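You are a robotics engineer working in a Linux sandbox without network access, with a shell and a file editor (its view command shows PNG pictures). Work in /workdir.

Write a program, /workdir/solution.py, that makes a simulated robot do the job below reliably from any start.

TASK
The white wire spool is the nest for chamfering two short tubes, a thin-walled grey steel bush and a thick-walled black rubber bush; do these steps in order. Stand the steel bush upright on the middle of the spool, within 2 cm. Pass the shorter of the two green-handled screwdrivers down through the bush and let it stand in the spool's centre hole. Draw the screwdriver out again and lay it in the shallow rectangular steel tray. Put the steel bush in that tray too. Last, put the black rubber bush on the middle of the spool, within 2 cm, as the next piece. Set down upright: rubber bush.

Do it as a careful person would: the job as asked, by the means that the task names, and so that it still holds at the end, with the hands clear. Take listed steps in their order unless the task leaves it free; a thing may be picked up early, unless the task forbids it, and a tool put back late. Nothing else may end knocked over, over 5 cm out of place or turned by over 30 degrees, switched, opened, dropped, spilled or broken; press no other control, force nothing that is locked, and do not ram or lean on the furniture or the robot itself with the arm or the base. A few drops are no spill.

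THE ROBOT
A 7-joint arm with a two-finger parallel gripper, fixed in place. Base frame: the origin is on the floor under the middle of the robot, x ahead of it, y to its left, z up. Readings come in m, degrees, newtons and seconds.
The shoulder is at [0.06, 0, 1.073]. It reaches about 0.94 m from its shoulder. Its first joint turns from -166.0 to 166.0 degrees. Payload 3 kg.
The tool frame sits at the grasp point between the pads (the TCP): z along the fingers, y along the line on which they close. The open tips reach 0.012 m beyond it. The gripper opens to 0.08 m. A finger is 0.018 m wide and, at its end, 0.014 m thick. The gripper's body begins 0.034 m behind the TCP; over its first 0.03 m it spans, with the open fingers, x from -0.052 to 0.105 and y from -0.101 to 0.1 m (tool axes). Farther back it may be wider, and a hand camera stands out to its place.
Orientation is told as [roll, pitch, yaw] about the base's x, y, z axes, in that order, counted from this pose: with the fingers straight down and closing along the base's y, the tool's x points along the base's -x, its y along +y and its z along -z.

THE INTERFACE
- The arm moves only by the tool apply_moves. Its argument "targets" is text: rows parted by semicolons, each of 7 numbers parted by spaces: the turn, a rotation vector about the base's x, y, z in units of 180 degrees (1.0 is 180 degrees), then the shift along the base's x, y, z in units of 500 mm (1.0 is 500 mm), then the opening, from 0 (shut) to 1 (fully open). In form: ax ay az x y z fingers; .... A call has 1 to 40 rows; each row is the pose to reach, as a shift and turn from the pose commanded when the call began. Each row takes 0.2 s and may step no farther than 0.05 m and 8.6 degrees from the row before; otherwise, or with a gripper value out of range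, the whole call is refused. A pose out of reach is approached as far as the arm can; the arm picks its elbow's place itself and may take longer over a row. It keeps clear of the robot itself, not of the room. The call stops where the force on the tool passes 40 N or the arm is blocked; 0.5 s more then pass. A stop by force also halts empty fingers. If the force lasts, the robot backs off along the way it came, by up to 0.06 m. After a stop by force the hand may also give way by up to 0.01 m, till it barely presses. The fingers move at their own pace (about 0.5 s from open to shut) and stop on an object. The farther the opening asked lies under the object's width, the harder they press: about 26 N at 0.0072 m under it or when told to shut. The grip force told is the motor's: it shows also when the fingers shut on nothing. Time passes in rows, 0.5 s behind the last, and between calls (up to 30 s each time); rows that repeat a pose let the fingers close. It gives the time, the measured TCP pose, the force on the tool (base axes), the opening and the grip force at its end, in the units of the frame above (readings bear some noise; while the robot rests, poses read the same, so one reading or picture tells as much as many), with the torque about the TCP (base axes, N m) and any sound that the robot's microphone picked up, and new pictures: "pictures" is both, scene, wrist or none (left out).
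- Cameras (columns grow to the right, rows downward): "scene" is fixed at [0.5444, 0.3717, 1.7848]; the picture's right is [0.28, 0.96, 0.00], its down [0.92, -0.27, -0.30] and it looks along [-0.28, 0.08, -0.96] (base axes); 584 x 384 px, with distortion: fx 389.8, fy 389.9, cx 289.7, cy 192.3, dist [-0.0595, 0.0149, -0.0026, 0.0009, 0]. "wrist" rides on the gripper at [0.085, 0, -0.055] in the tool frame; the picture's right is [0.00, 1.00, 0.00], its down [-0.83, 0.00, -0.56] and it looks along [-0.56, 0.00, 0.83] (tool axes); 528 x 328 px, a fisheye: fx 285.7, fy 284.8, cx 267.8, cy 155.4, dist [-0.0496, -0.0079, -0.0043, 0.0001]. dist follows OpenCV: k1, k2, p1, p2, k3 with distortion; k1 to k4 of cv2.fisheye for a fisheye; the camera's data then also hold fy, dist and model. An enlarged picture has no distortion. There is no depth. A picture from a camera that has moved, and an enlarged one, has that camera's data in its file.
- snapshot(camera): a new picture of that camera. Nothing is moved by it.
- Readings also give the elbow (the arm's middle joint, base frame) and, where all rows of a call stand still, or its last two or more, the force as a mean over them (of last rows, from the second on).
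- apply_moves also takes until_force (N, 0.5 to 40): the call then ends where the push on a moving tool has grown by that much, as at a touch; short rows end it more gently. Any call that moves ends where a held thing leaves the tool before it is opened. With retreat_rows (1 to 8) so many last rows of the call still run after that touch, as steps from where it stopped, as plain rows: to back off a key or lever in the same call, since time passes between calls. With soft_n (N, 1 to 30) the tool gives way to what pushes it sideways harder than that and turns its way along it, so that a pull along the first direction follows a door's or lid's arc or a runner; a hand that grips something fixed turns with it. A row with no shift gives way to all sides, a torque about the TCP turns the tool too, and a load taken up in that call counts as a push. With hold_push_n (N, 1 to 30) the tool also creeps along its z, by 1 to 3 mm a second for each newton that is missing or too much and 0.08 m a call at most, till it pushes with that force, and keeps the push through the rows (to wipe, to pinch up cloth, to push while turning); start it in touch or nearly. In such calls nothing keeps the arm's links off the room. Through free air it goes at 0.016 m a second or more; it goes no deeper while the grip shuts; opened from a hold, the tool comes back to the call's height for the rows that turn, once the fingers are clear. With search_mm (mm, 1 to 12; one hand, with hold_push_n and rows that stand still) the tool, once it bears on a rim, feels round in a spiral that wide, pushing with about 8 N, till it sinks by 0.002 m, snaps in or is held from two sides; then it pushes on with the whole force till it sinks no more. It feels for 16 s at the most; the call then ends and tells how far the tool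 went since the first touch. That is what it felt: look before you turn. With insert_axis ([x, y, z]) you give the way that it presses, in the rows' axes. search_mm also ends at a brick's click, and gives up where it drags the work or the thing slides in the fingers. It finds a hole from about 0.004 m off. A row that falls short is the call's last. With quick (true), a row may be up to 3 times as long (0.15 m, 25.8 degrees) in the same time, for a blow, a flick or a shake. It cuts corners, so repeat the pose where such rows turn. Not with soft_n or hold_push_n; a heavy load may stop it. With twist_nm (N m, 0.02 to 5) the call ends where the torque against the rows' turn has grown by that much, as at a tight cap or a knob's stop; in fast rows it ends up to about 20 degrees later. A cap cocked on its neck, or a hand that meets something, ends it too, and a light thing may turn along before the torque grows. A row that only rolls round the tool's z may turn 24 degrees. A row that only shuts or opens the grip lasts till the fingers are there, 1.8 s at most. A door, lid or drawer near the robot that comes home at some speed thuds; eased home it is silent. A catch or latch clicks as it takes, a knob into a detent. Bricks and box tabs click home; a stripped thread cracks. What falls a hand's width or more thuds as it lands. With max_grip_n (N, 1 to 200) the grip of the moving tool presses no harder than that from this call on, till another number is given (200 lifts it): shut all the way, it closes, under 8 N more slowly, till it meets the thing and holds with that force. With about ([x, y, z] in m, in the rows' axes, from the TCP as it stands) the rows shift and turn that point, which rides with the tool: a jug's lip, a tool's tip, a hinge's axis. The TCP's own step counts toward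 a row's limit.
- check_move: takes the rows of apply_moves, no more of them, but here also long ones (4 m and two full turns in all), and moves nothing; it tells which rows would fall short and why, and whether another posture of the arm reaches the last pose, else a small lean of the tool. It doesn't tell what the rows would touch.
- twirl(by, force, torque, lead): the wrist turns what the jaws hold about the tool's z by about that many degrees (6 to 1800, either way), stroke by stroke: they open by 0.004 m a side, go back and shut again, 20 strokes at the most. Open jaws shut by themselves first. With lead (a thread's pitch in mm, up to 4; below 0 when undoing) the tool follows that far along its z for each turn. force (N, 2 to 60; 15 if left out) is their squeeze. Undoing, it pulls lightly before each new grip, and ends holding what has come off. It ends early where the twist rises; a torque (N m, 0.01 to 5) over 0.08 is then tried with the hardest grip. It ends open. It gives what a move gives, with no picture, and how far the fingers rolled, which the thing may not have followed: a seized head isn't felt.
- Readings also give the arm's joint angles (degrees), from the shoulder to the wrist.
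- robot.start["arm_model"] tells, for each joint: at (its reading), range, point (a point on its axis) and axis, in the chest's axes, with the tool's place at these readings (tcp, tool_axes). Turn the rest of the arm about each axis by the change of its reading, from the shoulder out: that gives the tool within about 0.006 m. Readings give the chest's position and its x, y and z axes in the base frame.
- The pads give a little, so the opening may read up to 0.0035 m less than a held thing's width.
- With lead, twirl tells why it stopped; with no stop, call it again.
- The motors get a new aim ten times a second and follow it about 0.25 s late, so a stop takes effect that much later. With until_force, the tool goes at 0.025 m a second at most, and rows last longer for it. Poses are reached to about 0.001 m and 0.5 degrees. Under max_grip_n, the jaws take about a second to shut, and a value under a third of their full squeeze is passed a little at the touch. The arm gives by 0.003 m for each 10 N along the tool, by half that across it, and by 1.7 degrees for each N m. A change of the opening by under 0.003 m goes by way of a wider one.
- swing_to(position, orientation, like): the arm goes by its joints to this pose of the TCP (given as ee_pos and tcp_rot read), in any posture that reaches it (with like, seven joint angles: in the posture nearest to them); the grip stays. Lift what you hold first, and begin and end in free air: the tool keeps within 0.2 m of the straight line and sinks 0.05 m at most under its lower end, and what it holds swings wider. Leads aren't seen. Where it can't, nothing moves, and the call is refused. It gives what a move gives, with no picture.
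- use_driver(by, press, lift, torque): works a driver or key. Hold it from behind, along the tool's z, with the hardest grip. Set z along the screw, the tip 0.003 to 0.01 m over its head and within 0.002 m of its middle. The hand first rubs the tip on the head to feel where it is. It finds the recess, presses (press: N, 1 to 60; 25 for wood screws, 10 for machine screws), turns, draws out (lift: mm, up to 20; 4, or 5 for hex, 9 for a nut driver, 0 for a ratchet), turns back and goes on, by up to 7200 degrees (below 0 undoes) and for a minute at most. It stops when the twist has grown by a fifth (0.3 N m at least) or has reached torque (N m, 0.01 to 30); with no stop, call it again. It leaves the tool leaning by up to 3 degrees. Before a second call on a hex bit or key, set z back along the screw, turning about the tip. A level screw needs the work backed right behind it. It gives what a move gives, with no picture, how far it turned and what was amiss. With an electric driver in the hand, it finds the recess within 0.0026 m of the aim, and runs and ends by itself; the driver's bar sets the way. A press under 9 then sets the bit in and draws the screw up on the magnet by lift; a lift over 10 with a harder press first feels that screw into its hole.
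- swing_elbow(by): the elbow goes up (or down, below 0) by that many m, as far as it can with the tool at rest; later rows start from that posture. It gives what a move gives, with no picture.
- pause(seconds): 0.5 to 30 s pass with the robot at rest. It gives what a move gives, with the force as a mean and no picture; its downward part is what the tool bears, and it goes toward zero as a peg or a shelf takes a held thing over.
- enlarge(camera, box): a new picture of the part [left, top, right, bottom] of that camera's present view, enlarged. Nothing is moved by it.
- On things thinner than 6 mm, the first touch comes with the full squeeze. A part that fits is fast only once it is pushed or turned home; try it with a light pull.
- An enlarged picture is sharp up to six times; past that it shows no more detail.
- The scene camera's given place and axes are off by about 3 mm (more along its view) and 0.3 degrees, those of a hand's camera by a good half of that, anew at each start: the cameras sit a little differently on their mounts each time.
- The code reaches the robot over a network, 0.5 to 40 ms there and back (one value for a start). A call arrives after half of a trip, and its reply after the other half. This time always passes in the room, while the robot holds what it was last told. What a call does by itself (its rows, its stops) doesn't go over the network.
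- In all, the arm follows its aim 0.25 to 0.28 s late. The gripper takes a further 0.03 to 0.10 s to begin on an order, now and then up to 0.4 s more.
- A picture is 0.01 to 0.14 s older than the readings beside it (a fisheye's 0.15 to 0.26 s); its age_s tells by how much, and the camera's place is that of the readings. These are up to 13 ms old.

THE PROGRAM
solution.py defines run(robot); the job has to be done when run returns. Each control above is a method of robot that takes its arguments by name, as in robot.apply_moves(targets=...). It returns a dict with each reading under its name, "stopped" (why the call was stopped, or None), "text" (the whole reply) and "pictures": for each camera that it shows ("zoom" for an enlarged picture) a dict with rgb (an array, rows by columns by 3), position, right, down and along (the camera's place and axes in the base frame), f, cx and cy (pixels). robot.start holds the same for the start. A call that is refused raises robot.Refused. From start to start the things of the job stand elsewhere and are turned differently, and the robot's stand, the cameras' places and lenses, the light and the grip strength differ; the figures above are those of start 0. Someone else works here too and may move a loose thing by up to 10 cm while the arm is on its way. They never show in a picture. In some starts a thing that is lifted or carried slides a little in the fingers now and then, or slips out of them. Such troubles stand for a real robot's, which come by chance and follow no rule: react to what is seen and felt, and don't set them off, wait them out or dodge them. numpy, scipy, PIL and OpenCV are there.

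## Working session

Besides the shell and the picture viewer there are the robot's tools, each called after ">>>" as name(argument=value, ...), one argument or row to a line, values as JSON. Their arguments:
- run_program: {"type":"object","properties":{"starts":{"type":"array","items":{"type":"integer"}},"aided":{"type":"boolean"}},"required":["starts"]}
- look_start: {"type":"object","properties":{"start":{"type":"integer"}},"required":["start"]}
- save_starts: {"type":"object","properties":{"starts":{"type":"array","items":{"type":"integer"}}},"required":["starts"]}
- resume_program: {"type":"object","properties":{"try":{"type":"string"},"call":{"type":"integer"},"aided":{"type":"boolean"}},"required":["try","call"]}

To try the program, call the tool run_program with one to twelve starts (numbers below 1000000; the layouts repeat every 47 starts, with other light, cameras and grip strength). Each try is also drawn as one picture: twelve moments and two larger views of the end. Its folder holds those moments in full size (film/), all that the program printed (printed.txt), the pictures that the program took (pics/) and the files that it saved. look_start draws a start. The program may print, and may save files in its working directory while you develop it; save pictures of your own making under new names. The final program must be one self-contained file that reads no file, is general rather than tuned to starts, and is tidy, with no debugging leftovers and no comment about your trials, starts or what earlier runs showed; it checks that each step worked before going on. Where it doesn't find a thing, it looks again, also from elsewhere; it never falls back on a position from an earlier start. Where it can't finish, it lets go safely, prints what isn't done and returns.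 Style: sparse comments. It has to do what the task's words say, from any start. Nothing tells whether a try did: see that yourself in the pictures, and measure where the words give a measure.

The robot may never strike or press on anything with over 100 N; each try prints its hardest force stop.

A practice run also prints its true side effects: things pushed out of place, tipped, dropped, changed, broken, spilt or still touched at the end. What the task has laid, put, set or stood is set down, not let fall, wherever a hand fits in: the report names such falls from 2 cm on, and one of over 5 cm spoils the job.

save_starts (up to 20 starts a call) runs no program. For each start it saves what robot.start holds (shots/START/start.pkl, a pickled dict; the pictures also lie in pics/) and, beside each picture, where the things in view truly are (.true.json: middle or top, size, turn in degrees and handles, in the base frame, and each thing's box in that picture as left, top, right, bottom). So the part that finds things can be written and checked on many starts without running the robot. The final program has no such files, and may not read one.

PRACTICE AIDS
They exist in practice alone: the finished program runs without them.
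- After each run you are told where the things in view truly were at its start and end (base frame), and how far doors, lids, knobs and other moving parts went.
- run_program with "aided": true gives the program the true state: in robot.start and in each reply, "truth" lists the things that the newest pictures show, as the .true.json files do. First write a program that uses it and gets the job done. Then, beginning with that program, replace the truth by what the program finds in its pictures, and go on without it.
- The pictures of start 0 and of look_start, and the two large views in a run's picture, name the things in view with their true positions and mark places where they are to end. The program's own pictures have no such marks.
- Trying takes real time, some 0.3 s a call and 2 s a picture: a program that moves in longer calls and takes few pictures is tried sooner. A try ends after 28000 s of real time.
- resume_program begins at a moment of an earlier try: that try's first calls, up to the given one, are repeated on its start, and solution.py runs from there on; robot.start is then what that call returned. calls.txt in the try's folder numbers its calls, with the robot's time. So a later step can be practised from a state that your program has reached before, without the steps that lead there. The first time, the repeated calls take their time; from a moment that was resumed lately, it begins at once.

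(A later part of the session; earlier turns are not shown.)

```bash
cd /workdir && cat src/c2_driver.py src/c3_map.py
```

```text
# The handle as a chain of spheres: place along the axis, radius.
HANDLE_KNOTS = np.array([(-0.0175, 0.0055), (-0.0135, 0.0098), (0.0130, 0.0100), (0.0200, 0.0079), (0.0265, 0.0067),
                         (0.0310, 0.0080), (0.0360, 0.0094), (0.0395, 0.0058)])
HANDLE_ALONG = np.linspace(HANDLE_KNOTS[0, 0], HANDLE_KNOTS[-1, 0], 30)
HANDLE_RADII = np.interp(HANDLE_ALONG, *HANDLE_KNOTS.T)
BLADE = 0.011
GREEN = 0.36
STRIP_STEP = 0.0003

Blob = namedtuple('Blob', 'view rays')


def greenness(view):
    smooth = cv2.GaussianBlur(view.rgb, (0, 0), 0.6)
    return smooth @ np.float32([-0.7, 1, -0.3]) / (smooth[..., 1] + 6)


def green_blobs(view, point):
    """Vividly green patches about as far away as the point, each as the rays through its outline."""
    green, size = cv2.resize(greenness(view), None, fx=2, fy=2), view.pixel_size(point)
    level = 0.26 if view.camera == 'scene' else GREEN
    mask = cv2.morphologyEx((green > level).astype(np.uint8), cv2.MORPH_CLOSE, disc(min(14, 2 + 0.008 / size)))
    labels, _ = ndimage.label(mask)
    clear, vivid = cv2.erode(view.clear, disc(1)), green > level + 0.1
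    blobs = []
    for label in np.unique(labels[vivid & (mask > 0)]):
        patch = labels == label
        outline = cv2.findContours(patch.astype(np.uint8), cv2.RETR_EXTERNAL, cv2.CHAIN_APPROX_NONE)[0][0]
        uv = outline[::len(outline) // 120 + 1, 0] / 2 - 0.25
        seen = sample(clear, uv) > 0.99
        if seen.sum() > 30 and len(outline) * size > 0.08 and vivid[patch].mean() > 0.1:
            blobs.append(Blob(view, view.rays(uv[seen])))
    return blobs


def handle_gaps(blob, thing):
    """By how much each ray of the outline misses the handle's surface."""
    offsets = thing.centre + HANDLE_ALONG[:, None] * thing.axis - blob.view.eye
    misses = np.sqrt(np.maximum(np.sum(offsets ** 2, 1) - (blob.rays @ offsets.T) ** 2, 0))
    return (misses - HANDLE_RADII).min(1)


def shaft_shows(view, thing):
    """How well edges run along the two sides of the screwdriver's shaft."""
    along = thing.centre + np.linspace(COLLAR + 0.005, TIP - BLADE, 20)[:, None] * thing.axis
    side = unit(np.cross(thing.axis, thing.centre - view.eye))
    half = max(0.002, 1.1 * view.pixel_size(thing.centre))
    lines = [np.vstack([along + (shift + k) * side for k in (half, -half)]) for shift in np.linspace(-0.003, 0.003, 13)]
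    return view.fit(np.array(lines), 0.002 * thing.axis, 0.7)[0].max()


def fit_handle(blobs, model, start, slack=np.inf):
    """The pose `model(x)` that best explains the blobs, with x held near `start` by `slack`, and its score."""
    def gaps(x):
        return np.concatenate([handle_gaps(blob, model(start + x)) for blob in blobs]) / tolerance

    def residuals(x):
        misfit = gaps(x)
        return np.r_[misfit / (1 + misfit ** 2) ** 0.3, x / slack]

    tolerance = 0.0007 + 0.25 * blobs[0].view.pixel_size(model(start).centre)
    x = optimize.least_squares(residuals, 0 * start, x_scale='jac', max_nfev=30).x
    misfit = gaps(x) - np.clip(np.median(gaps(x)), -0.7, 0.9)
    thing, score = model(start + x), np.mean(1 / (1 + (misfit / 1.5) ** 2))
    for blob in blobs:
        sights = unit(thing.centre + HANDLE_ALONG[:, None] * thing.axis - blob.view.eye)
        reached = np.arccos(np.minimum(1, (blob.rays @ sights.T).max(0))) * np.linalg.norm(thing.centre - blob.view.eye)
        score -= 0.5 * np.mean((reached > 0.014) & blob.view.sees(blob.view.eye + sights)) / len(blobs)
    return score + 0.1 * np.mean([shaft_shows(blob.view, thing) for blob in blobs]), thing


def blob_points(blob, z):
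    return blob.view.eye + blob.rays * (z - blob.view.eye[2]) / np.minimum(blob.rays[:, 2:], -1e-3)


def lying_driver(blob, floor):
    def model(x):
        return Thing(at_height(x, floor + GRIP_RADIUS), heading(100 * x[2]))

    points = blob_points(blob, floor + GRIP_RADIUS)
    middle = points.mean(0)
    way = bearing(np.linalg.svd(points - middle, full_matrices=False)[2][0])
    starts = [np.r_[(middle - 0.011 * heading(angle))[:2], angle / 100] for angle in (way, way + 180)]
    return best_fit(fit_handle([blob], model, start) for start in starts)


def standing_driver(blob, spool):
    def model(x):
        tip = at_height(x, BENCH)
        axis = unit(tip - at_height(x[2:], SPOOL_TOP))
        return Thing(tip - TIP * axis, axis)

    return fit_handle([blob], model, np.tile(spool.centre[:2], 2), 0.002)


def leaning_driver(blobs):
    """The screwdriver in any pose, from its blobs in two views."""
    def model(x):
        return Thing(x[:3], unit(x[3:]))

    across = [np.eye(3) - np.outer(*[unit(blob.rays.mean(0))] * 2) for blob in blobs]
    middle = np.linalg.lstsq(sum(across), sum(a @ blob.view.eye for a, blob in zip(across, blobs)), rcond=None)[0]
    axes = [UP, -UP, *heading(np.arange(0, 360, 60))]
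    return best_fit(fit_handle(blobs, model, np.r_[middle - 0.011 * axis, axis], 1.0) for axis in axes)


def collar_place(view, thing):
    """How far along the screwdriver's axis the green of its handle is seen to end; None where too little shows."""
    along, across = np.arange(-0.05, 0.08, STRIP_STEP), np.arange(-0.015, 0.015, STRIP_STEP)
    side = unit(np.cross(thing.axis, thing.centre - view.eye))
    uv = view.project(thing.centre + along[:, None, None] * thing.axis + across[:, None] * side)
    green = sample(greenness(view), uv) > GREEN
    widths = STRIP_STEP * np.sum((green.cumsum(1) > 0) & (green[:, ::-1].cumsum(1)[:, ::-1] > 0), 1)
    middle = np.argmax(ndimage.uniform_filter1d(widths, 80))
    end = middle + np.argmax(np.cumsum(np.clip((widths[middle:] - 0.006) / 0.004, -1, 1)))
    return along[end] if widths.sum() * STRIP_STEP > 0.0003 and view.frames(uv[end, len(across) // 2], 3) else None


def thing_hull(name, thing, margin):
    """Points whose convex hull holds the thing, grown by the margin."""
    if name == 'spool':
        rim, _ = circle(SPOOL_RADIUS + margin, 16)
        return np.vstack([at_height(thing.centre, z) + rim for z in (BENCH, SPOOL_TOP)])
    if name == 'tray':
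        corners = np.array([[1, 1], [1, -1], [-1, 1], [-1, -1]]) * (TRAY_HALF + margin)
        return np.vstack([at_height(thing.centre, z) + corners @ [thing.axis, np.cross(UP, thing.axis)]
                          for z in (BENCH, TRAY_RIM)])
    return np.vstack([centre + (radius + margin) * BALL for centre, radius in zip(*body_spheres(name, thing))])


def signed_distance(mask):
    return (ndimage.distance_transform_edt(~mask) - ndimage.distance_transform_edt(mask)).astype(np.float32)


def tumbled(release, thing):
    """A fallen bush's axis if it skidded a little, then turned a quarter for each side's length that it went on."""
    drift = (thing.centre - release.centre) * [1, 1, 0]
    if upright(release) and not upright(thing):
        drift = (drift @ thing.axis) * thing.axis
    quarters = np.clip((np.linalg.norm(drift) - 0.009) / BUSHES['rubber'].height, 0.1, 4.5)
    return Rotation.from_rotvec(np.cross(UP, unit(drift)) * quarters * np.pi / 2).apply(release.axis)


class BenchMap:
    """Where the bench is bare, and where other things lie or stand on it, from scene pictures."""

    def __init__(self, edge):
        self.edge, self.middle, self.half, self.cell = edge, edge.centre + 0.3 * edge.axis, 0.9, 0.005
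        self.known = self.used = False
        self.to_tall = self.to_used = None

    def add(self, view, things):
        """Fill in what was hidden so far; tell how much of the bench the robot still hides."""
        top = TopView(view, self.middle, self.half, self.cell)
        in_frame = view.frames(view.project(top.points), 4)
        on_bench = self.inward(top.points) > 0.02
        shown = on_bench & view.sees(top.points)
        for name, thing in things.items():
            view.cover(thing_hull(name, thing, 0.018))
        free = on_bench & view.sees(top.points)
        shade = top.log.mean(2)
        bare = np.quantile(shade[free], 0.7)
        for _ in range(2):
            weight = (free & (shade > bare - 0.3)).astype(np.float32)
            total, share = (cv2.GaussianBlur(a, (0, 0), 0.1 / self.cell) for a in (shade * weight, weight))
            bare = total / (share + 1e-6)
        rough = cv2.morphologyEx(cv2.medianBlur(top.log, 3), cv2.MORPH_GRADIENT, disc(1)).max(2)
        odd = free & ((shade < bare - 0.6) | (rough > 0.15))
        used = cv2.morphologyEx(odd.astype(np.uint8), cv2.MORPH_CLOSE, disc(4))
        beyond = on_bench & ~in_frame
        self.used = np.where(self.known, self.used, ndimage.binary_fill_holes(used | beyond) & (free | beyond))
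        self.known = self.known | shown
        tall = cv2.morphologyEx(self.used.astype(np.uint8), cv2.MORPH_OPEN, disc(0.03 / self.cell)) > 0
        self.to_tall, self.to_used = self.cell * signed_distance(tall), self.cell * signed_distance(self.used)
        return np.sum(on_bench & in_frame & ~self.known) * self.cell ** 2

    def inward(self, points):
        return (points - self.edge.centre) @ self.edge.axis

    def read(self, grid, points):
        return sample(grid, ((points - self.middle + self.half)[..., :2] / self.cell).clip(0, len(grid) - 1))


class Eyes:
    """Keeps track of where the things are, with the scene camera and the hand camera."""

    def __init__(self, robot, arm):
        self.robot, self.arm = robot, arm
        self.things, self.releases, self.glimpse = {}, {}, None
        self.mount_error, self.strands = np.zeros(3), NO_POINTS
        self.first_view = self.masked('scene', robot.start['pictures']['scene'])
        self.map = BenchMap(find_bench_edge(self.first_view, arm.kinematics.shoulder))

    def masked(self, camera, picture):
        arm, view = self.arm, View(camera, picture)
        fingers = finger_points(arm.width)
        if camera == 'scene':
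            view.cover_spheres(*arm.spheres())
            parts = [1.1 * np.vstack([HAND_POINTS, fingers])]
        else:
            view.eye -= arm.pose.R @ self.mount_error
            parts = [(fingers[fingers[:, 1] * side > 0, None] + 0.0015 * BALL).reshape(-1, 3) for side in (1, -1)]
            parts += [box_points((-0.02, 0.023), (y, y + 0.02), (-0.032, -0.05), 0.05)
                      for y in np.arange(-0.11, 0.11, 0.02)]
        for part in parts:
            view.cover(arm.pose.p + part @ arm.pose.R.T)
        if arm.held:
            centres, radii = body_spheres(arm.held, to_room(arm.pose, arm.in_hand))
            view.cover_spheres(centres, radii + 0.003)
        return view

    def shoot(self, camera='wrist'):
        return self.masked(camera, self.robot.snapshot(camera=camera)['pictures'][camera])

    def closer(self, view, point):
        """An enlarged picture of the point's surroundings, where the view is too coarse for a bush."""
        if view.pixel_size(point) < 0.0005:
            return view
        size = np.array(view.shade.shape[::-1])
        half = max(0.055 / view.pixel_size(point), size[0] / 12)
        corner = np.clip(view.project(point) - half, 0, size - 2 * half - 1)
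        box = [int(value) for value in (*corner, *corner + 2 * half)]
        return self.masked(view.camera, self.robot.enlarge(camera=view.camera, box=box)['pictures']['zoom'])

    def in_range(self, points):
        return (self.map.inward(points) > -0.008) & (level_distance(points, self.arm.kinematics.shoulder) < REACH)

    def bushes(self, view, centre, half, expected=False):
        """The bushes that show near the centre, likeliest first: name and pose."""
        spool = self.things.get('spool')

        def on_bench(points):
            allowed = self.in_range(points)
            if np.any(self.map.known):
                allowed &= self.map.read(self.map.to_tall, points) > -0.01
            if spool:
                sights = (view.eye - points) / (view.eye[2] - points[..., 2:])
                passing = points + sights * (SPOOL_TOP - points[..., 2:])
                allowed &= level_distance(passing, spool.centre) > SPOOL_RADIUS - 0.005
                allowed &= level_distance(points, spool.centre) > SPOOL_RADIUS - 0.01
            return allowed

        spots = bush_spots(view, centre, half, BENCH, 4 + int(10 * half), on_bench)
        if spool and level_distance(centre, spool.centre) < half + SPOOL_RADIUS:
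            spots += bush_spots(view, spool.centre, SPOOL_RADIUS, SPOOL_TOP, 1, lambda points: True)
        trials = [(centre, floor_under(self.things, centre), 0.27)] if expected else []
        trials += [(point, floor if floor == SPOOL_TOP else min(floor_under(self.things, point), TRAY_FLOOR), 0.33)
                   for value, point, floor in sorted(spots, key=lambda spot: -spot[0]) if value > 0.3]
        for point, floor, least in trials:
            close = self.closer(view, point)
            score, name, thing = best_bush(close, point, floor)
            if score > least:
                yield name, Thing(thing.centre, self.top_end(name, thing, close))

    def top_end(self, name, thing, view):
        """The way the bush's top points: as its wall shows, else as it has tumbled or toppled, else as before."""
        toward = facing_end(view, thing)
        shown = top_shows(view, thing.centre, toward) if name == 'steel' and view.camera == 'wrist' else 0
        if abs(shown) > 0.3:
            return toward * np.sign(shown)
        if name in self.releases:
            likely = tumbled(self.releases[name], thing)
        else:
            centre, before = self.things.get(name, thing)
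            likely = before + 0.5 * np.cross(np.cross(UP, unit(thing.centre - centre)), before) + 0.1 * UP
        return toward * (1 if toward @ likely >= 0 else -1)

    def propped(self, driver):
        """Whether the screwdriver, lying flat like this, would run into another thing."""
        centres, radii = body_spheres('driver', driver)
        on_spool = level_distance(centres, self.things['spool'].centre) < SPOOL_RADIUS + radii - 0.003
        on_rim = np.abs(tray_distance(self.things['tray'], centres) + 0.002) < radii
        on_bush = [level_distance(centres, thing.centre) < 0.01 + radii
                   for name, thing in self.things.items() if name in BUSHES]
        return np.any([on_spool, on_rim, *on_bush]) or self.map.read(self.map.to_tall, centres).min() < 0

    def driver(self, view, centre, half):
        fits = []
        for blob in green_blobs(view, centre):
            point = blob_points(blob, BENCH + GRIP_RADIUS).mean(0)
            flat = lying_driver(blob, min(floor_under(self.things, point), TRAY_FLOOR))
            fits.append((*flat, blob, view.camera == 'scene' or not self.propped(flat[1])))
            if 'spool' in self.things:
                fits.append((*standing_driver(blob, self.things['spool']), blob, True))
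        fits = [(score, thing, *rest) for score, thing, *rest in fits
                if score > 0.15 and self.in_range(thing.centre) and level_distance(thing.centre, centre) < half]
        if not fits:
            return None
        score, thing, blob, settled = best_fit(fits)
        if view.camera == 'scene':
            return thing
        if settled and score > (0.65 if upright(thing) else 0.78):
            self.glimpse = None
            return thing
        if self.glimpse and unit(self.glimpse.rays.mean(0)) @ unit(blob.rays.mean(0)) < 0.94:
            score, leaning = leaning_driver([blob, self.glimpse])
            if score > 0.68:
                return leaning
        self.glimpse = blob
        self.things['driver'] = thing
        return None

    def bush(self, name, view, centre, half):
        expected = name in self.things and level_distance(self.things[name].centre, centre) < 0.001
        for kind, thing in self.bushes(view, centre, half, expected):
            if kind == name:
                return thing
            if thing.centre[2] > SPOOL_TOP:
                self.things[kind] = thing
        return None

    def find(self, name, view, centre, half):
        """Look for the thing within `half` of the centre, and note where it is."""
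        if name in BUSHES:
            thing = self.bush(name, view, centre, half)
        elif name == 'driver':
            thing = self.driver(view, centre, half)
        else:
            fits = (find_spool if name == 'spool' else find_tray)(view, centre, half)
            least = 0.52 if name == 'tray' else 0.62 if view.camera == 'scene' else 0.33
            thing = next((fit for score, fit in fits if score > least and self.map.inward(fit.centre) > 0
                          and level_distance(fit.centre, centre) < half), None)
        if thing is None:
            return False
        if name in ('spool', 'tray') and name in self.things:
            for other in LOOSE:
                if other in self.things and floor_under({name: self.things[name]}, self.things[other].centre) > BENCH:
                    centre, axis = self.things[other]
                    self.things[other] = Thing(centre + thing.centre - self.things[name].centre, axis)
        self.things[name] = thing
        return True

    def survey(self, view, names):
        """Look for the things all over the bench; tell which were not found."""
        middle, half = self.map.middle, self.map.half
        missing = [name for name in names if name not in BUSHES and not self.find(name, view, middle, half)]
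        bushes = [name for name in names if name in BUSHES]
        for name, thing in self.bushes(view, middle, half) if bushes else ():
            if name in bushes:
                bushes.remove(name)
                self.things[name] = thing
            if not bushes:
                break
        return missing + bushes

    def still_there(self, name, view):
        centre, axis = self.things[name]
        if name == 'spool':
            return self.find(name, view, centre, 0.015)
        x = np.array([*centre[:2], bearing(axis)]) + box_points((-0.004, 0.004), (-0.004, 0.004), (-1, 1), 0.006)
        return tray_fit(view, x, 0.005, 0.2).max() > 0.35

    def note_wire(self, name, view):
        """Note where the spool's loose wire runs near the thing."""
        thing, self.strands = self.things[name], NO_POINTS
        from_spool = level_distance(thing.centre, self.things['spool'].centre)
        if from_spool > WIRE_REACH or name == 'driver' and upright(thing):
            return
        if name in BUSHES:
            grown = BUSHES[name]._replace(outer=BUSHES[name].outer + 0.0007)
            view.cover(bush_outline(grown, thing.centre[None], thing.axis[None], view.eye)[0][0][0])
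        centres, radii = body_spheres('driver', self.things['driver'])
        view.cover_spheres(centres, radii + 0.003)
        self.strands = find_strands(view, thing.centre)

    def learn_mount(self, sightings):
        """From sightings (centre, view, tool axes) of the spool, work out the hand camera's offset on its mount."""
        A, b = [0.25 * np.eye(5)[2:]], [np.zeros(3)]
        for centre, view, R in sightings:
            slope = (view.eye - centre)[:2] / (centre - view.eye)[2]
            A += [np.c_[np.eye(2), np.c_[np.eye(2), slope] @ R], 0.5 * np.r_[0, 0, R[2]][None]]
            b += [centre[:2], [0.5 * (spool_height(view, centre) - SPOOL_TOP)]]
        A, b = np.vstack(A), np.concatenate(b)
        x = np.linalg.lstsq(A, b, rcond=None)[0]
        if np.abs(A @ x - b).max() > 0.0018:
            return None
        self.mount_error += x[2:]
        return x[:2]

    def collar(self, view):
        return collar_place(view, to_room(self.arm.pose, self.arm.in_hand))

    def check_grip(self, view):
        """Keep up with a held screwdriver that has slid along its axis."""
        centre, axis = self.arm.in_hand
        collar = self.collar(view) if self.arm.held == 'driver' and axis[0] > 0 and axis[2] > -0.1 else None
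        if collar is not None and abs(collar - COLLAR) > 0.002:
            self.arm.in_hand = Thing(centre + (collar - COLLAR) * axis, axis)
```

```bash
cd /workdir && sed -n 1,360p src/d_job.py
```

```text
CLUTTER_TOP, TRAVEL_HEIGHT, SWING_HEIGHT = BENCH + 0.16, SPOOL_TOP + 0.015, BENCH + 0.30
WORST_COST, MOST_SETTLING = 14.0, 26
# Degrees by which the screwdriver is taken to have sagged in the fingers, attempt by attempt.
SAG_GUESSES = (0, 6, 12)


def stacked(poses):
    return np.array([pose.p for pose in poses]), np.array([pose.R for pose in poses])


def nearest(poses, pose):
    return min(poses, key=lambda other: np.linalg.norm(other.p - pose.p) + 0.1 * np.linalg.norm(other.R - pose.R))


class Planner:
    """Picks hand poses that are in reach and clear of things, and takes the arm to them."""

    def __init__(self, arm, eyes):
        self.arm, self.eyes, self.things, self.map = arm, eyes, eyes.things, eyes.map
        self.blocked = []

    def solids(self, points, skip=None):
        """For each thing on the bench: its name, the points' level distance from it, and its top."""
        for name, thing in self.things.items():
            if name in (skip, self.arm.held):
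                continue
            if name == 'spool':
                yield name, level_distance(points, thing.centre) - SPOOL_RADIUS, SPOOL_TOP
            elif name == 'tray':
                yield name, np.abs(tray_distance(thing, points) + 0.004) - 0.004, TRAY_RIM
            elif name == 'driver':
                centres, radii = body_spheres(name, thing)
                gaps = level_distance(points[..., None, :], centres[::2]) - radii[::2]
                yield name, gaps.min(-1), (centres[:, 2] + radii).max()
            else:
                tube = BUSHES[name]
                yield name, level_distance(points, thing.centre) - tube.outer - 0.002, thing.centre[2] + tube.outer
        yield 'clutter', self.map.read(self.map.to_tall, points), CLUTTER_TOP

    def gaps(self, poses, shape, skip=None):
        """For each thing, how near the shape comes to it at each pose of the hand."""
        p, R = stacked(poses)
        points = p[:, None] + shape @ R.transpose(0, 2, 1)
        for name, distance, top in self.solids(points, skip):
            above = points[..., 2] - top
            gap = np.where((distance > 0) & (above > 0), np.hypot(distance, above), np.maximum(distance, above))
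            yield name, gap.min(1)

    def crowding(self, poses, name, width):
        """Cost of the hand's nearness to things while it takes or leaves the named one."""
        p, R = stacked(poses)
        cost = 1000 * np.maximum(0, BENCH + 0.008 - p[:, 2] - (R[:, 2] @ HAND_POINTS.T).min(1))
        for shape, near in ((finger_points(width), 0.012), (HAND_POINTS, 0.03)):
            for other, gap in self.gaps(poses, shape, name):
                cost += 1.5 * np.clip(1 - gap / near, 0, 1.3) ** 2
                cost += np.clip(-100 * gap, 0, 4) if other == 'clutter' else 2500 * np.maximum(0, 0.001 - gap)
        return cost

    def snagging(self, poses, name):
        """Cost of the fingers' closing on the loose wire, and of coming down where the hand has met something."""
        p, R = stacked(poses)
        again = sum((level_distance(p, pose.p) < 0.015) & (np.linalg.norm(R - pose.R, axis=(1, 2)) < 0.2)
                    for pose in self.blocked)
        closing = unit(R[:, :, 1] * [1, 1, 0])
        x, y = (np.abs(way @ self.eyes.strands.T - np.sum(way * p, 1)[:, None])
                for way in (np.cross(UP, closing), closing))
        half = OPEN_WIDTH[name] / 2
        depth = np.minimum((0.02 - x) / 0.01, np.minimum(y - half + 0.014, half + 0.01 - y) / 0.005)
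        return 7 * np.minimum(1, depth.max(1, initial=0)) + 5 * again

    def hindrance(self, poses, name):
        return self.crowding(poses, name, OPEN_WIDTH[name]) + self.snagging(poses, name)

    def rate(self, poses, name, width=None):
        joints, cost = self.arm.kinematics.solve(poses + [raised(pose, 0.09) for pose in poses])
        n, width = len(poses), OPEN_WIDTH[name] if width is None else width
        return joints[:n], np.maximum(cost[:n], cost[n:]) + self.crowding(poses, name, width)

    def best_drag(self, name, grasps):
        """The slide over its floor after which the thing is easiest to take, and the cost of both."""
        thing = self.things[name]
        shifts = np.vstack([length * heading(np.arange(0, 360, 20)) for length in (0.03, 0.06, 0.09)])
        centres, radii = body_spheres(name, thing)
        ways = centres + shifts[:, None, None] * np.linspace(0, 1, 7)[:, None, None]
        cost = 15 * np.linalg.norm(shifts, axis=1)
        for distance in [self.map.inward(ways) - 0.03] + [distance for _, distance, _ in self.solids(ways, name)]:
            room = (distance - radii).min(2)
            cost += 1000 * np.maximum(0, np.minimum(room[:, :1], 0.005) - room).max(1)
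        if not upright(thing):
            cost += (1 if name == 'driver' else 4) * np.linalg.norm(np.cross(unit(shifts), thing.axis), axis=1)
        for i, shift in enumerate(shifts):
            cost[i] += self.hindrance([shifted(pose, shift) for pose in grasps], name).min() if cost[i] < 8 else np.inf
        return shifts[np.argmin(cost)], cost.min()

    def ranked(self, joints, cost):
        order = np.argsort(cost + 0.25 * np.abs(joints - self.arm.joints).sum(1))
        order = [i for i in order if cost[i] < WORST_COST]
        if not order:
            raise Setback('no hand pose is both in reach and clear')
        return order

    def hand_shape(self):
        arm = self.arm
        load = [thing_hull(arm.held, arm.in_hand, 0.0)[::3]] if arm.held else []
        return np.vstack([HAND_POINTS, finger_points(max(arm.width, arm.opening)), *load])

    def route(self, goal, joints):
        """Poses along a straight way in joint space, raised until the hand and its load clear everything."""
        arm = self.arm
        start = arm.aim
        n = int(max(np.degrees(np.abs(joints - arm.joints).max()) / 4, np.linalg.norm(goal.p - start.p) / 0.022)) + 2
        if n <= 8:
            p, R = stacked([start] + between(start, goal, 0.02, 4))
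        else:
            p, R = arm.kinematics.forward(np.linspace(arm.joints, joints, n))[:2]
            p += np.linspace(start.p - p[0], goal.p - p[-1], n)
            R[0], R[-1] = start.R, goal.R
        steps = np.arange(len(p))
        if arm.held:
            inward = np.clip(0.09 - self.map.inward(p), 0, 0.02 * np.minimum(steps, steps[::-1]))
            p += inward[:, None] * self.map.edge.axis
        offsets = self.hand_shape() @ R.transpose(0, 2, 1)
        tops = np.full(offsets.shape[:2], TRAVEL_HEIGHT if level_distance(p, start.p).max() > 0.03 else BENCH + 0.015)
        for _, distance, top in self.solids(p[:, None] + offsets):
            tops = np.where(distance < 0.025, np.maximum(tops, top + 0.018), tops)
        needed = (tops - offsets[..., 2]).max(1)
        heights = (needed - 0.012 * np.maximum(0, np.abs(steps - steps[:, None]) - 1)).max(1)
        p[:, 2] = np.maximum(heights, np.linspace(start.p[2], goal.p[2], len(p)))
        corners = [start, *map(Pose, p, R), goal]
        return [pose for a, b in zip(corners, corners[1:]) if not (np.allclose(a.p, b.p) and np.allclose(a.R, b.R))
                for pose in between(a, b, 0.035)] or [goal]

    def reach(self, poses, joints, order, above=0.0):
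        """Bring the hand `above` the first pose that the arm can get to, and return that pose."""
        arm = self.arm
        for i in order[:8] + order[8:40:4]:
            goal = raised(poses[i], above)
            way = self.route(goal, joints[i])
            if arm.can_follow(way + between(goal, poses[i])):
                arm.go(way)
                return poses[i]
        arm.rise(max(0, SWING_HEIGHT - arm.aim.p[2]))
        for i in order[:8]:
            goal = raised(poses[i], above)
            high = Pose(at_height(goal.p, max(goal.p[2], SWING_HEIGHT)), goal.R)
            if arm.swing(high, joints[i]) and arm.can_follow(between(high, poses[i])):
                arm.move(goal)
                return poses[i]
        raise Setback('the arm found no way there')

    def face(self, name, target, distance, near=None, dislike=None):
        """Point the hand camera at the target, in a posture close to `near`; `dislike` rates sights and tool axes."""
        arm, poses, sights = self.arm, [], []
        for side in (-0.45, 0.45) if arm.held == 'driver' and name != 'tray' else (0,):
            ray = unit(CAMERA_ALONG + [0, side, 0] - 0.1 * CAMERA_DOWN)
            for R in (hand_axes(azimuth, tilt) for tilt in (0, 12, 24, 35, 45) for azimuth in range(0, 360, 15)):
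                poses.append(Pose(target - R @ (CAMERA_PLACE + distance * ray), R))
                sights.append(R @ ray)
        sights = np.array(sights)
        joints, cost = arm.kinematics.solve(poses)
        cost = 0.5 * cost + np.abs(joints - (arm.joints if near is None else near)).sum(1)
        for other, gap in self.gaps(poses, self.hand_shape()):
            cost += np.maximum(0, 0.025 - gap) * (150 if other == 'clutter' else 1500)
        if target[2] < SPOOL_TOP and 'spool' in self.things:
            passing = target + sights * (SPOOL_TOP - target[2]) / sights[:, 2:]
            cost += 150 * np.maximum(0, SPOOL_RADIUS + 0.025 - level_distance(passing, self.things['spool'].centre))
        if arm.held:
            cost += 40 * np.maximum(0, 0.06 - self.map.inward(stacked(poses)[0]))
        if dislike:
            cost += dislike(sights, stacked(poses)[1])
        self.reach(poses, joints, [i for i in np.argsort(cost) if np.isfinite(cost[i])])

    def park(self, side):
        """Draw the hand back from over the bench, to one side."""
        arm = self.arm
        azimuth = bearing(self.map.edge.axis) + side * 55
        poses = [Pose(arm.kinematics.shoulder + 0.34 * heading(azimuth) + 0.03 * UP, hand_axes(azimuth + turn, 0))
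                 for turn in range(0, 360, 45)]
        joints, cost = arm.kinematics.solve(poses)
        self.reach(poses, joints, self.ranked(joints, cost))


def other_sight(sight):
    return lambda sights, _axes: 60 * np.maximum(0, sights @ sight - 0.86)


def other_side(earlier):
    return lambda _sights, axes: sum(15 * np.maximum(0, axes[:, :, 1] @ R[:, 1] + 0.1) for R in earlier)


def from_above(sights, _axes):
    return 200 * (1 + sights[:, 2])


def finger_reach(R, width):
    """How far the fingers' lowest corner lies under the TCP."""
    return -(finger_points(width) @ R[2]).min()


def standing_tilt(axis):
    """The hand's tilt at which an axis in the hand points straight up."""
    return np.degrees(np.arctan2(axis[0], -axis[2]))


def lying_tilt(axis):
    return standing_tilt(axis) % 180 - 90


def tilt_range(floor):
    return (-68, 68) if floor == SPOOL_TOP else (-25, 45)


def can_stand(name, in_hand, floor):
    low, high = tilt_range(floor)
    return name in BUSHES and low - MOST_SETTLING < standing_tilt(in_hand.axis) < high + MOST_SETTLING


def settling_cost(name, axis):
    """Cost of letting a thing go with its axis like this; a bush is laid on its side only to be turned over."""
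    pitch = np.degrees(np.arctan2(axis[2], np.hypot(*axis[:2])))
    if name == 'driver':
        return 0.25 * min(abs(pitch), 90 + pitch)
    if pitch > 90 - MOST_SETTLING:
        return 0.1 * (90 - pitch)
    return 4 + 0.1 * abs(pitch) if abs(pitch) < MOST_SETTLING else np.inf


def half_height(name, axis):
    if name == 'driver':
        return GRIP_RADIUS
    return abs(axis[2]) * BUSHES[name].height / 2 + np.hypot(*axis[:2]) * BUSHES[name].outer


def resting_pose(name, in_hand, spot, floor, azimuth):
    """The hand's pose as the held thing, standing or lying as the grip allows, meets the floor at the spot."""
    standing = can_stand(name, in_hand, floor)
    tilt = standing_tilt(in_hand.axis) if standing else lying_tilt(in_hand.axis)
    R = hand_axes(azimuth, np.clip(tilt, *tilt_range(floor)))
    axis = R @ in_hand.axis
    if name == 'driver':
        spot = spot - axis * (BUTT + TIP) / 2
    elif standing:
        spot = spot + axis * (BUSHES[name].height + BUSHES[name].outer * np.hypot(*axis[:2])) / 2
    return Pose(at_height(spot, floor + half_height(name, axis)) - R @ in_hand.centre, R)


def grasps(name, thing, floor):
    """Ways to take the thing, in groups that leave it sitting alike in the hand, each with its own cost."""
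    width = OPEN_WIDTH[name]
    if name in BUSHES and upright(thing):
        for tilt in (0, 12, 24, 35, 45, -15, -25):
            axes = [hand_axes(azimuth, tilt) for azimuth in range(0, 360, 15)]
            z = floor + finger_reach(axes[0], width) + (0.005 if name == 'rubber' else 0.003)
            yield [Pose(at_height(thing.centre, z), R) for R in axes], np.full(len(axes), abs(tilt) / 60)
        return
    radius = GRIP_RADIUS if name == 'driver' else BUSHES[name].outer
    leans = np.array([0, 20, 25, 30, 35, 40, 45, -20, -45] if name == 'driver' else [0, 35, 45, -25])
    level = unit(np.cross(thing.axis, UP + 1e-4))
    sides = heading(np.arange(0, 360, 10))[:, :2] @ [level, np.cross(thing.axis, level)]
    for lean in np.radians([*leans, *leans + 180]):
        poses, bias = [], []
        overhang = max(0, 0.012 * abs(np.cos(lean)) + 0.009 * abs(np.sin(lean)) + 0.0025 - radius)
        for y in sides:
            normal = np.cross(thing.axis, y)
            R = np.column_stack([np.cos(lean) * thing.axis - np.sin(lean) * normal, y,
                                 np.sin(lean) * thing.axis + np.cos(lean) * normal])
            if abs(y[2]) < 0.2 and R[2, 2] < -0.38:
                p = thing.centre - overhang * normal * np.sign(np.cos(lean))
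                poses.append(Pose(at_height(p, max(p[2], floor + finger_reach(R, width) + 0.002)), R))
                bias.append(max(0, 22 * abs(y[2]) - 0.8) * (0.3 if upright(thing) else 1))
        if poses:
            yield poses, np.array(bias)


class Job:
    """Works out from what it sees which step is due, and does it."""

    def __init__(self, robot):
        self.arm = Arm(robot)
        self.eyes = Eyes(robot, self.arm)
        self.plan = Planner(self.arm, self.eyes)
        self.things = self.eyes.things
        self.set_down, self.fresh = set(), set()
        self.driver_stood = False
        self.failures = self.detours = self.drags = 0

    # Finding things

    def search(self, names):
        """Look all over the bench: with the scene camera while the arm keeps aside, then with the hand camera."""
        eyes, plan = self.eyes, self.plan
        first = np.sign(np.cross(eyes.map.edge.axis, self.arm.pose.p - self.arm.kinematics.shoulder)[2]) or 1
        for side in (first, -first):
            with suppress(Setback):
                plan.park(side)
            view = eyes.shoot('scene')
            names = eyes.survey(view, names)
            eyes.map.add(view, self.things)
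            if not names:
                return
        along = np.cross(UP, eyes.map.edge.axis)
        sweep = [(u, 0.1) for u in np.linspace(0.62, -0.62, 6)] + [(u, 0.33) for u in np.linspace(-0.38, 0.38, 4)]
        for u, v in sweep:
            target = eyes.map.edge.centre + u * along + v * eyes.map.edge.axis
            with suppress(Setback):
                plan.face(None, target, 0.32)
            view = eyes.shoot()
            names = [name for name in names if not eyes.find(name, view, target, 0.22)]
            if not names:
                return
        raise Lost(' and '.join(f'the {NAMES[name]}' for name in names) + ' could not be found')

    def survey(self):
        eyes = self.eyes
        missing = eyes.survey(eyes.first_view, list(NAMES))
        hidden = eyes.map.add(eyes.first_view, self.things)
        self.arm.come_round_mast()
        if missing or hidden > 0.004:
            self.search(missing)

    def look(self, name, near=None, dislike=None):
        """Find the thing afresh with the hand camera, from elsewhere too if need be; return the view that shows it."""
        eyes, misses = self.eyes, 0
        for _ in range(12):
            target = self.things[name].centre
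            self.plan.face(name, target, 0.30 if name == 'tray' or misses % 3 == 2 else 0.19, near, dislike)
            view = eyes.shoot()
            on_spool = name != 'spool' and level_distance(target, self.things['spool'].centre) < SPOOL_RADIUS
            if on_spool and eyes.find('spool', view, target, 0.15):
                self.fresh.add('spool')
            if eyes.find(name, view, self.things[name].centre, 0.3 if misses % 3 == 2 else 0.16):
                if level_distance(self.things[name].centre, target) < 0.035:
                    self.fresh.add(name)
                    eyes.releases.pop(name, None)
                    return view
                dislike = None
                continue
            dislike, near, misses = other_sight(unit(target - view.eye)), None, misses + 1
            if misses % 3 == 0:
                if self.arm.held:
                    self.put(self.on_bench, None)
                self.search([name])
        raise Lost(f'the {NAMES[name]} could not be made out')

    def gauge(self):
        """Look at the spool from three sides, to learn how the hand camera sits."""
        for _ in range(2):
            sightings = []
            for _ in range(3):
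                view = self.look('spool', dislike=other_side([R for _, _, R in sightings]))
                sightings.append((self.things['spool'].centre, view, self.arm.pose.R))
            centre = self.eyes.learn_mount(sightings)
            if centre is not None:
                self.things['spool'] = Thing(at_height(centre, SPOOL_TOP), UP)
                return

    # Where a held thing may go: hand poses, and a cost for each
```

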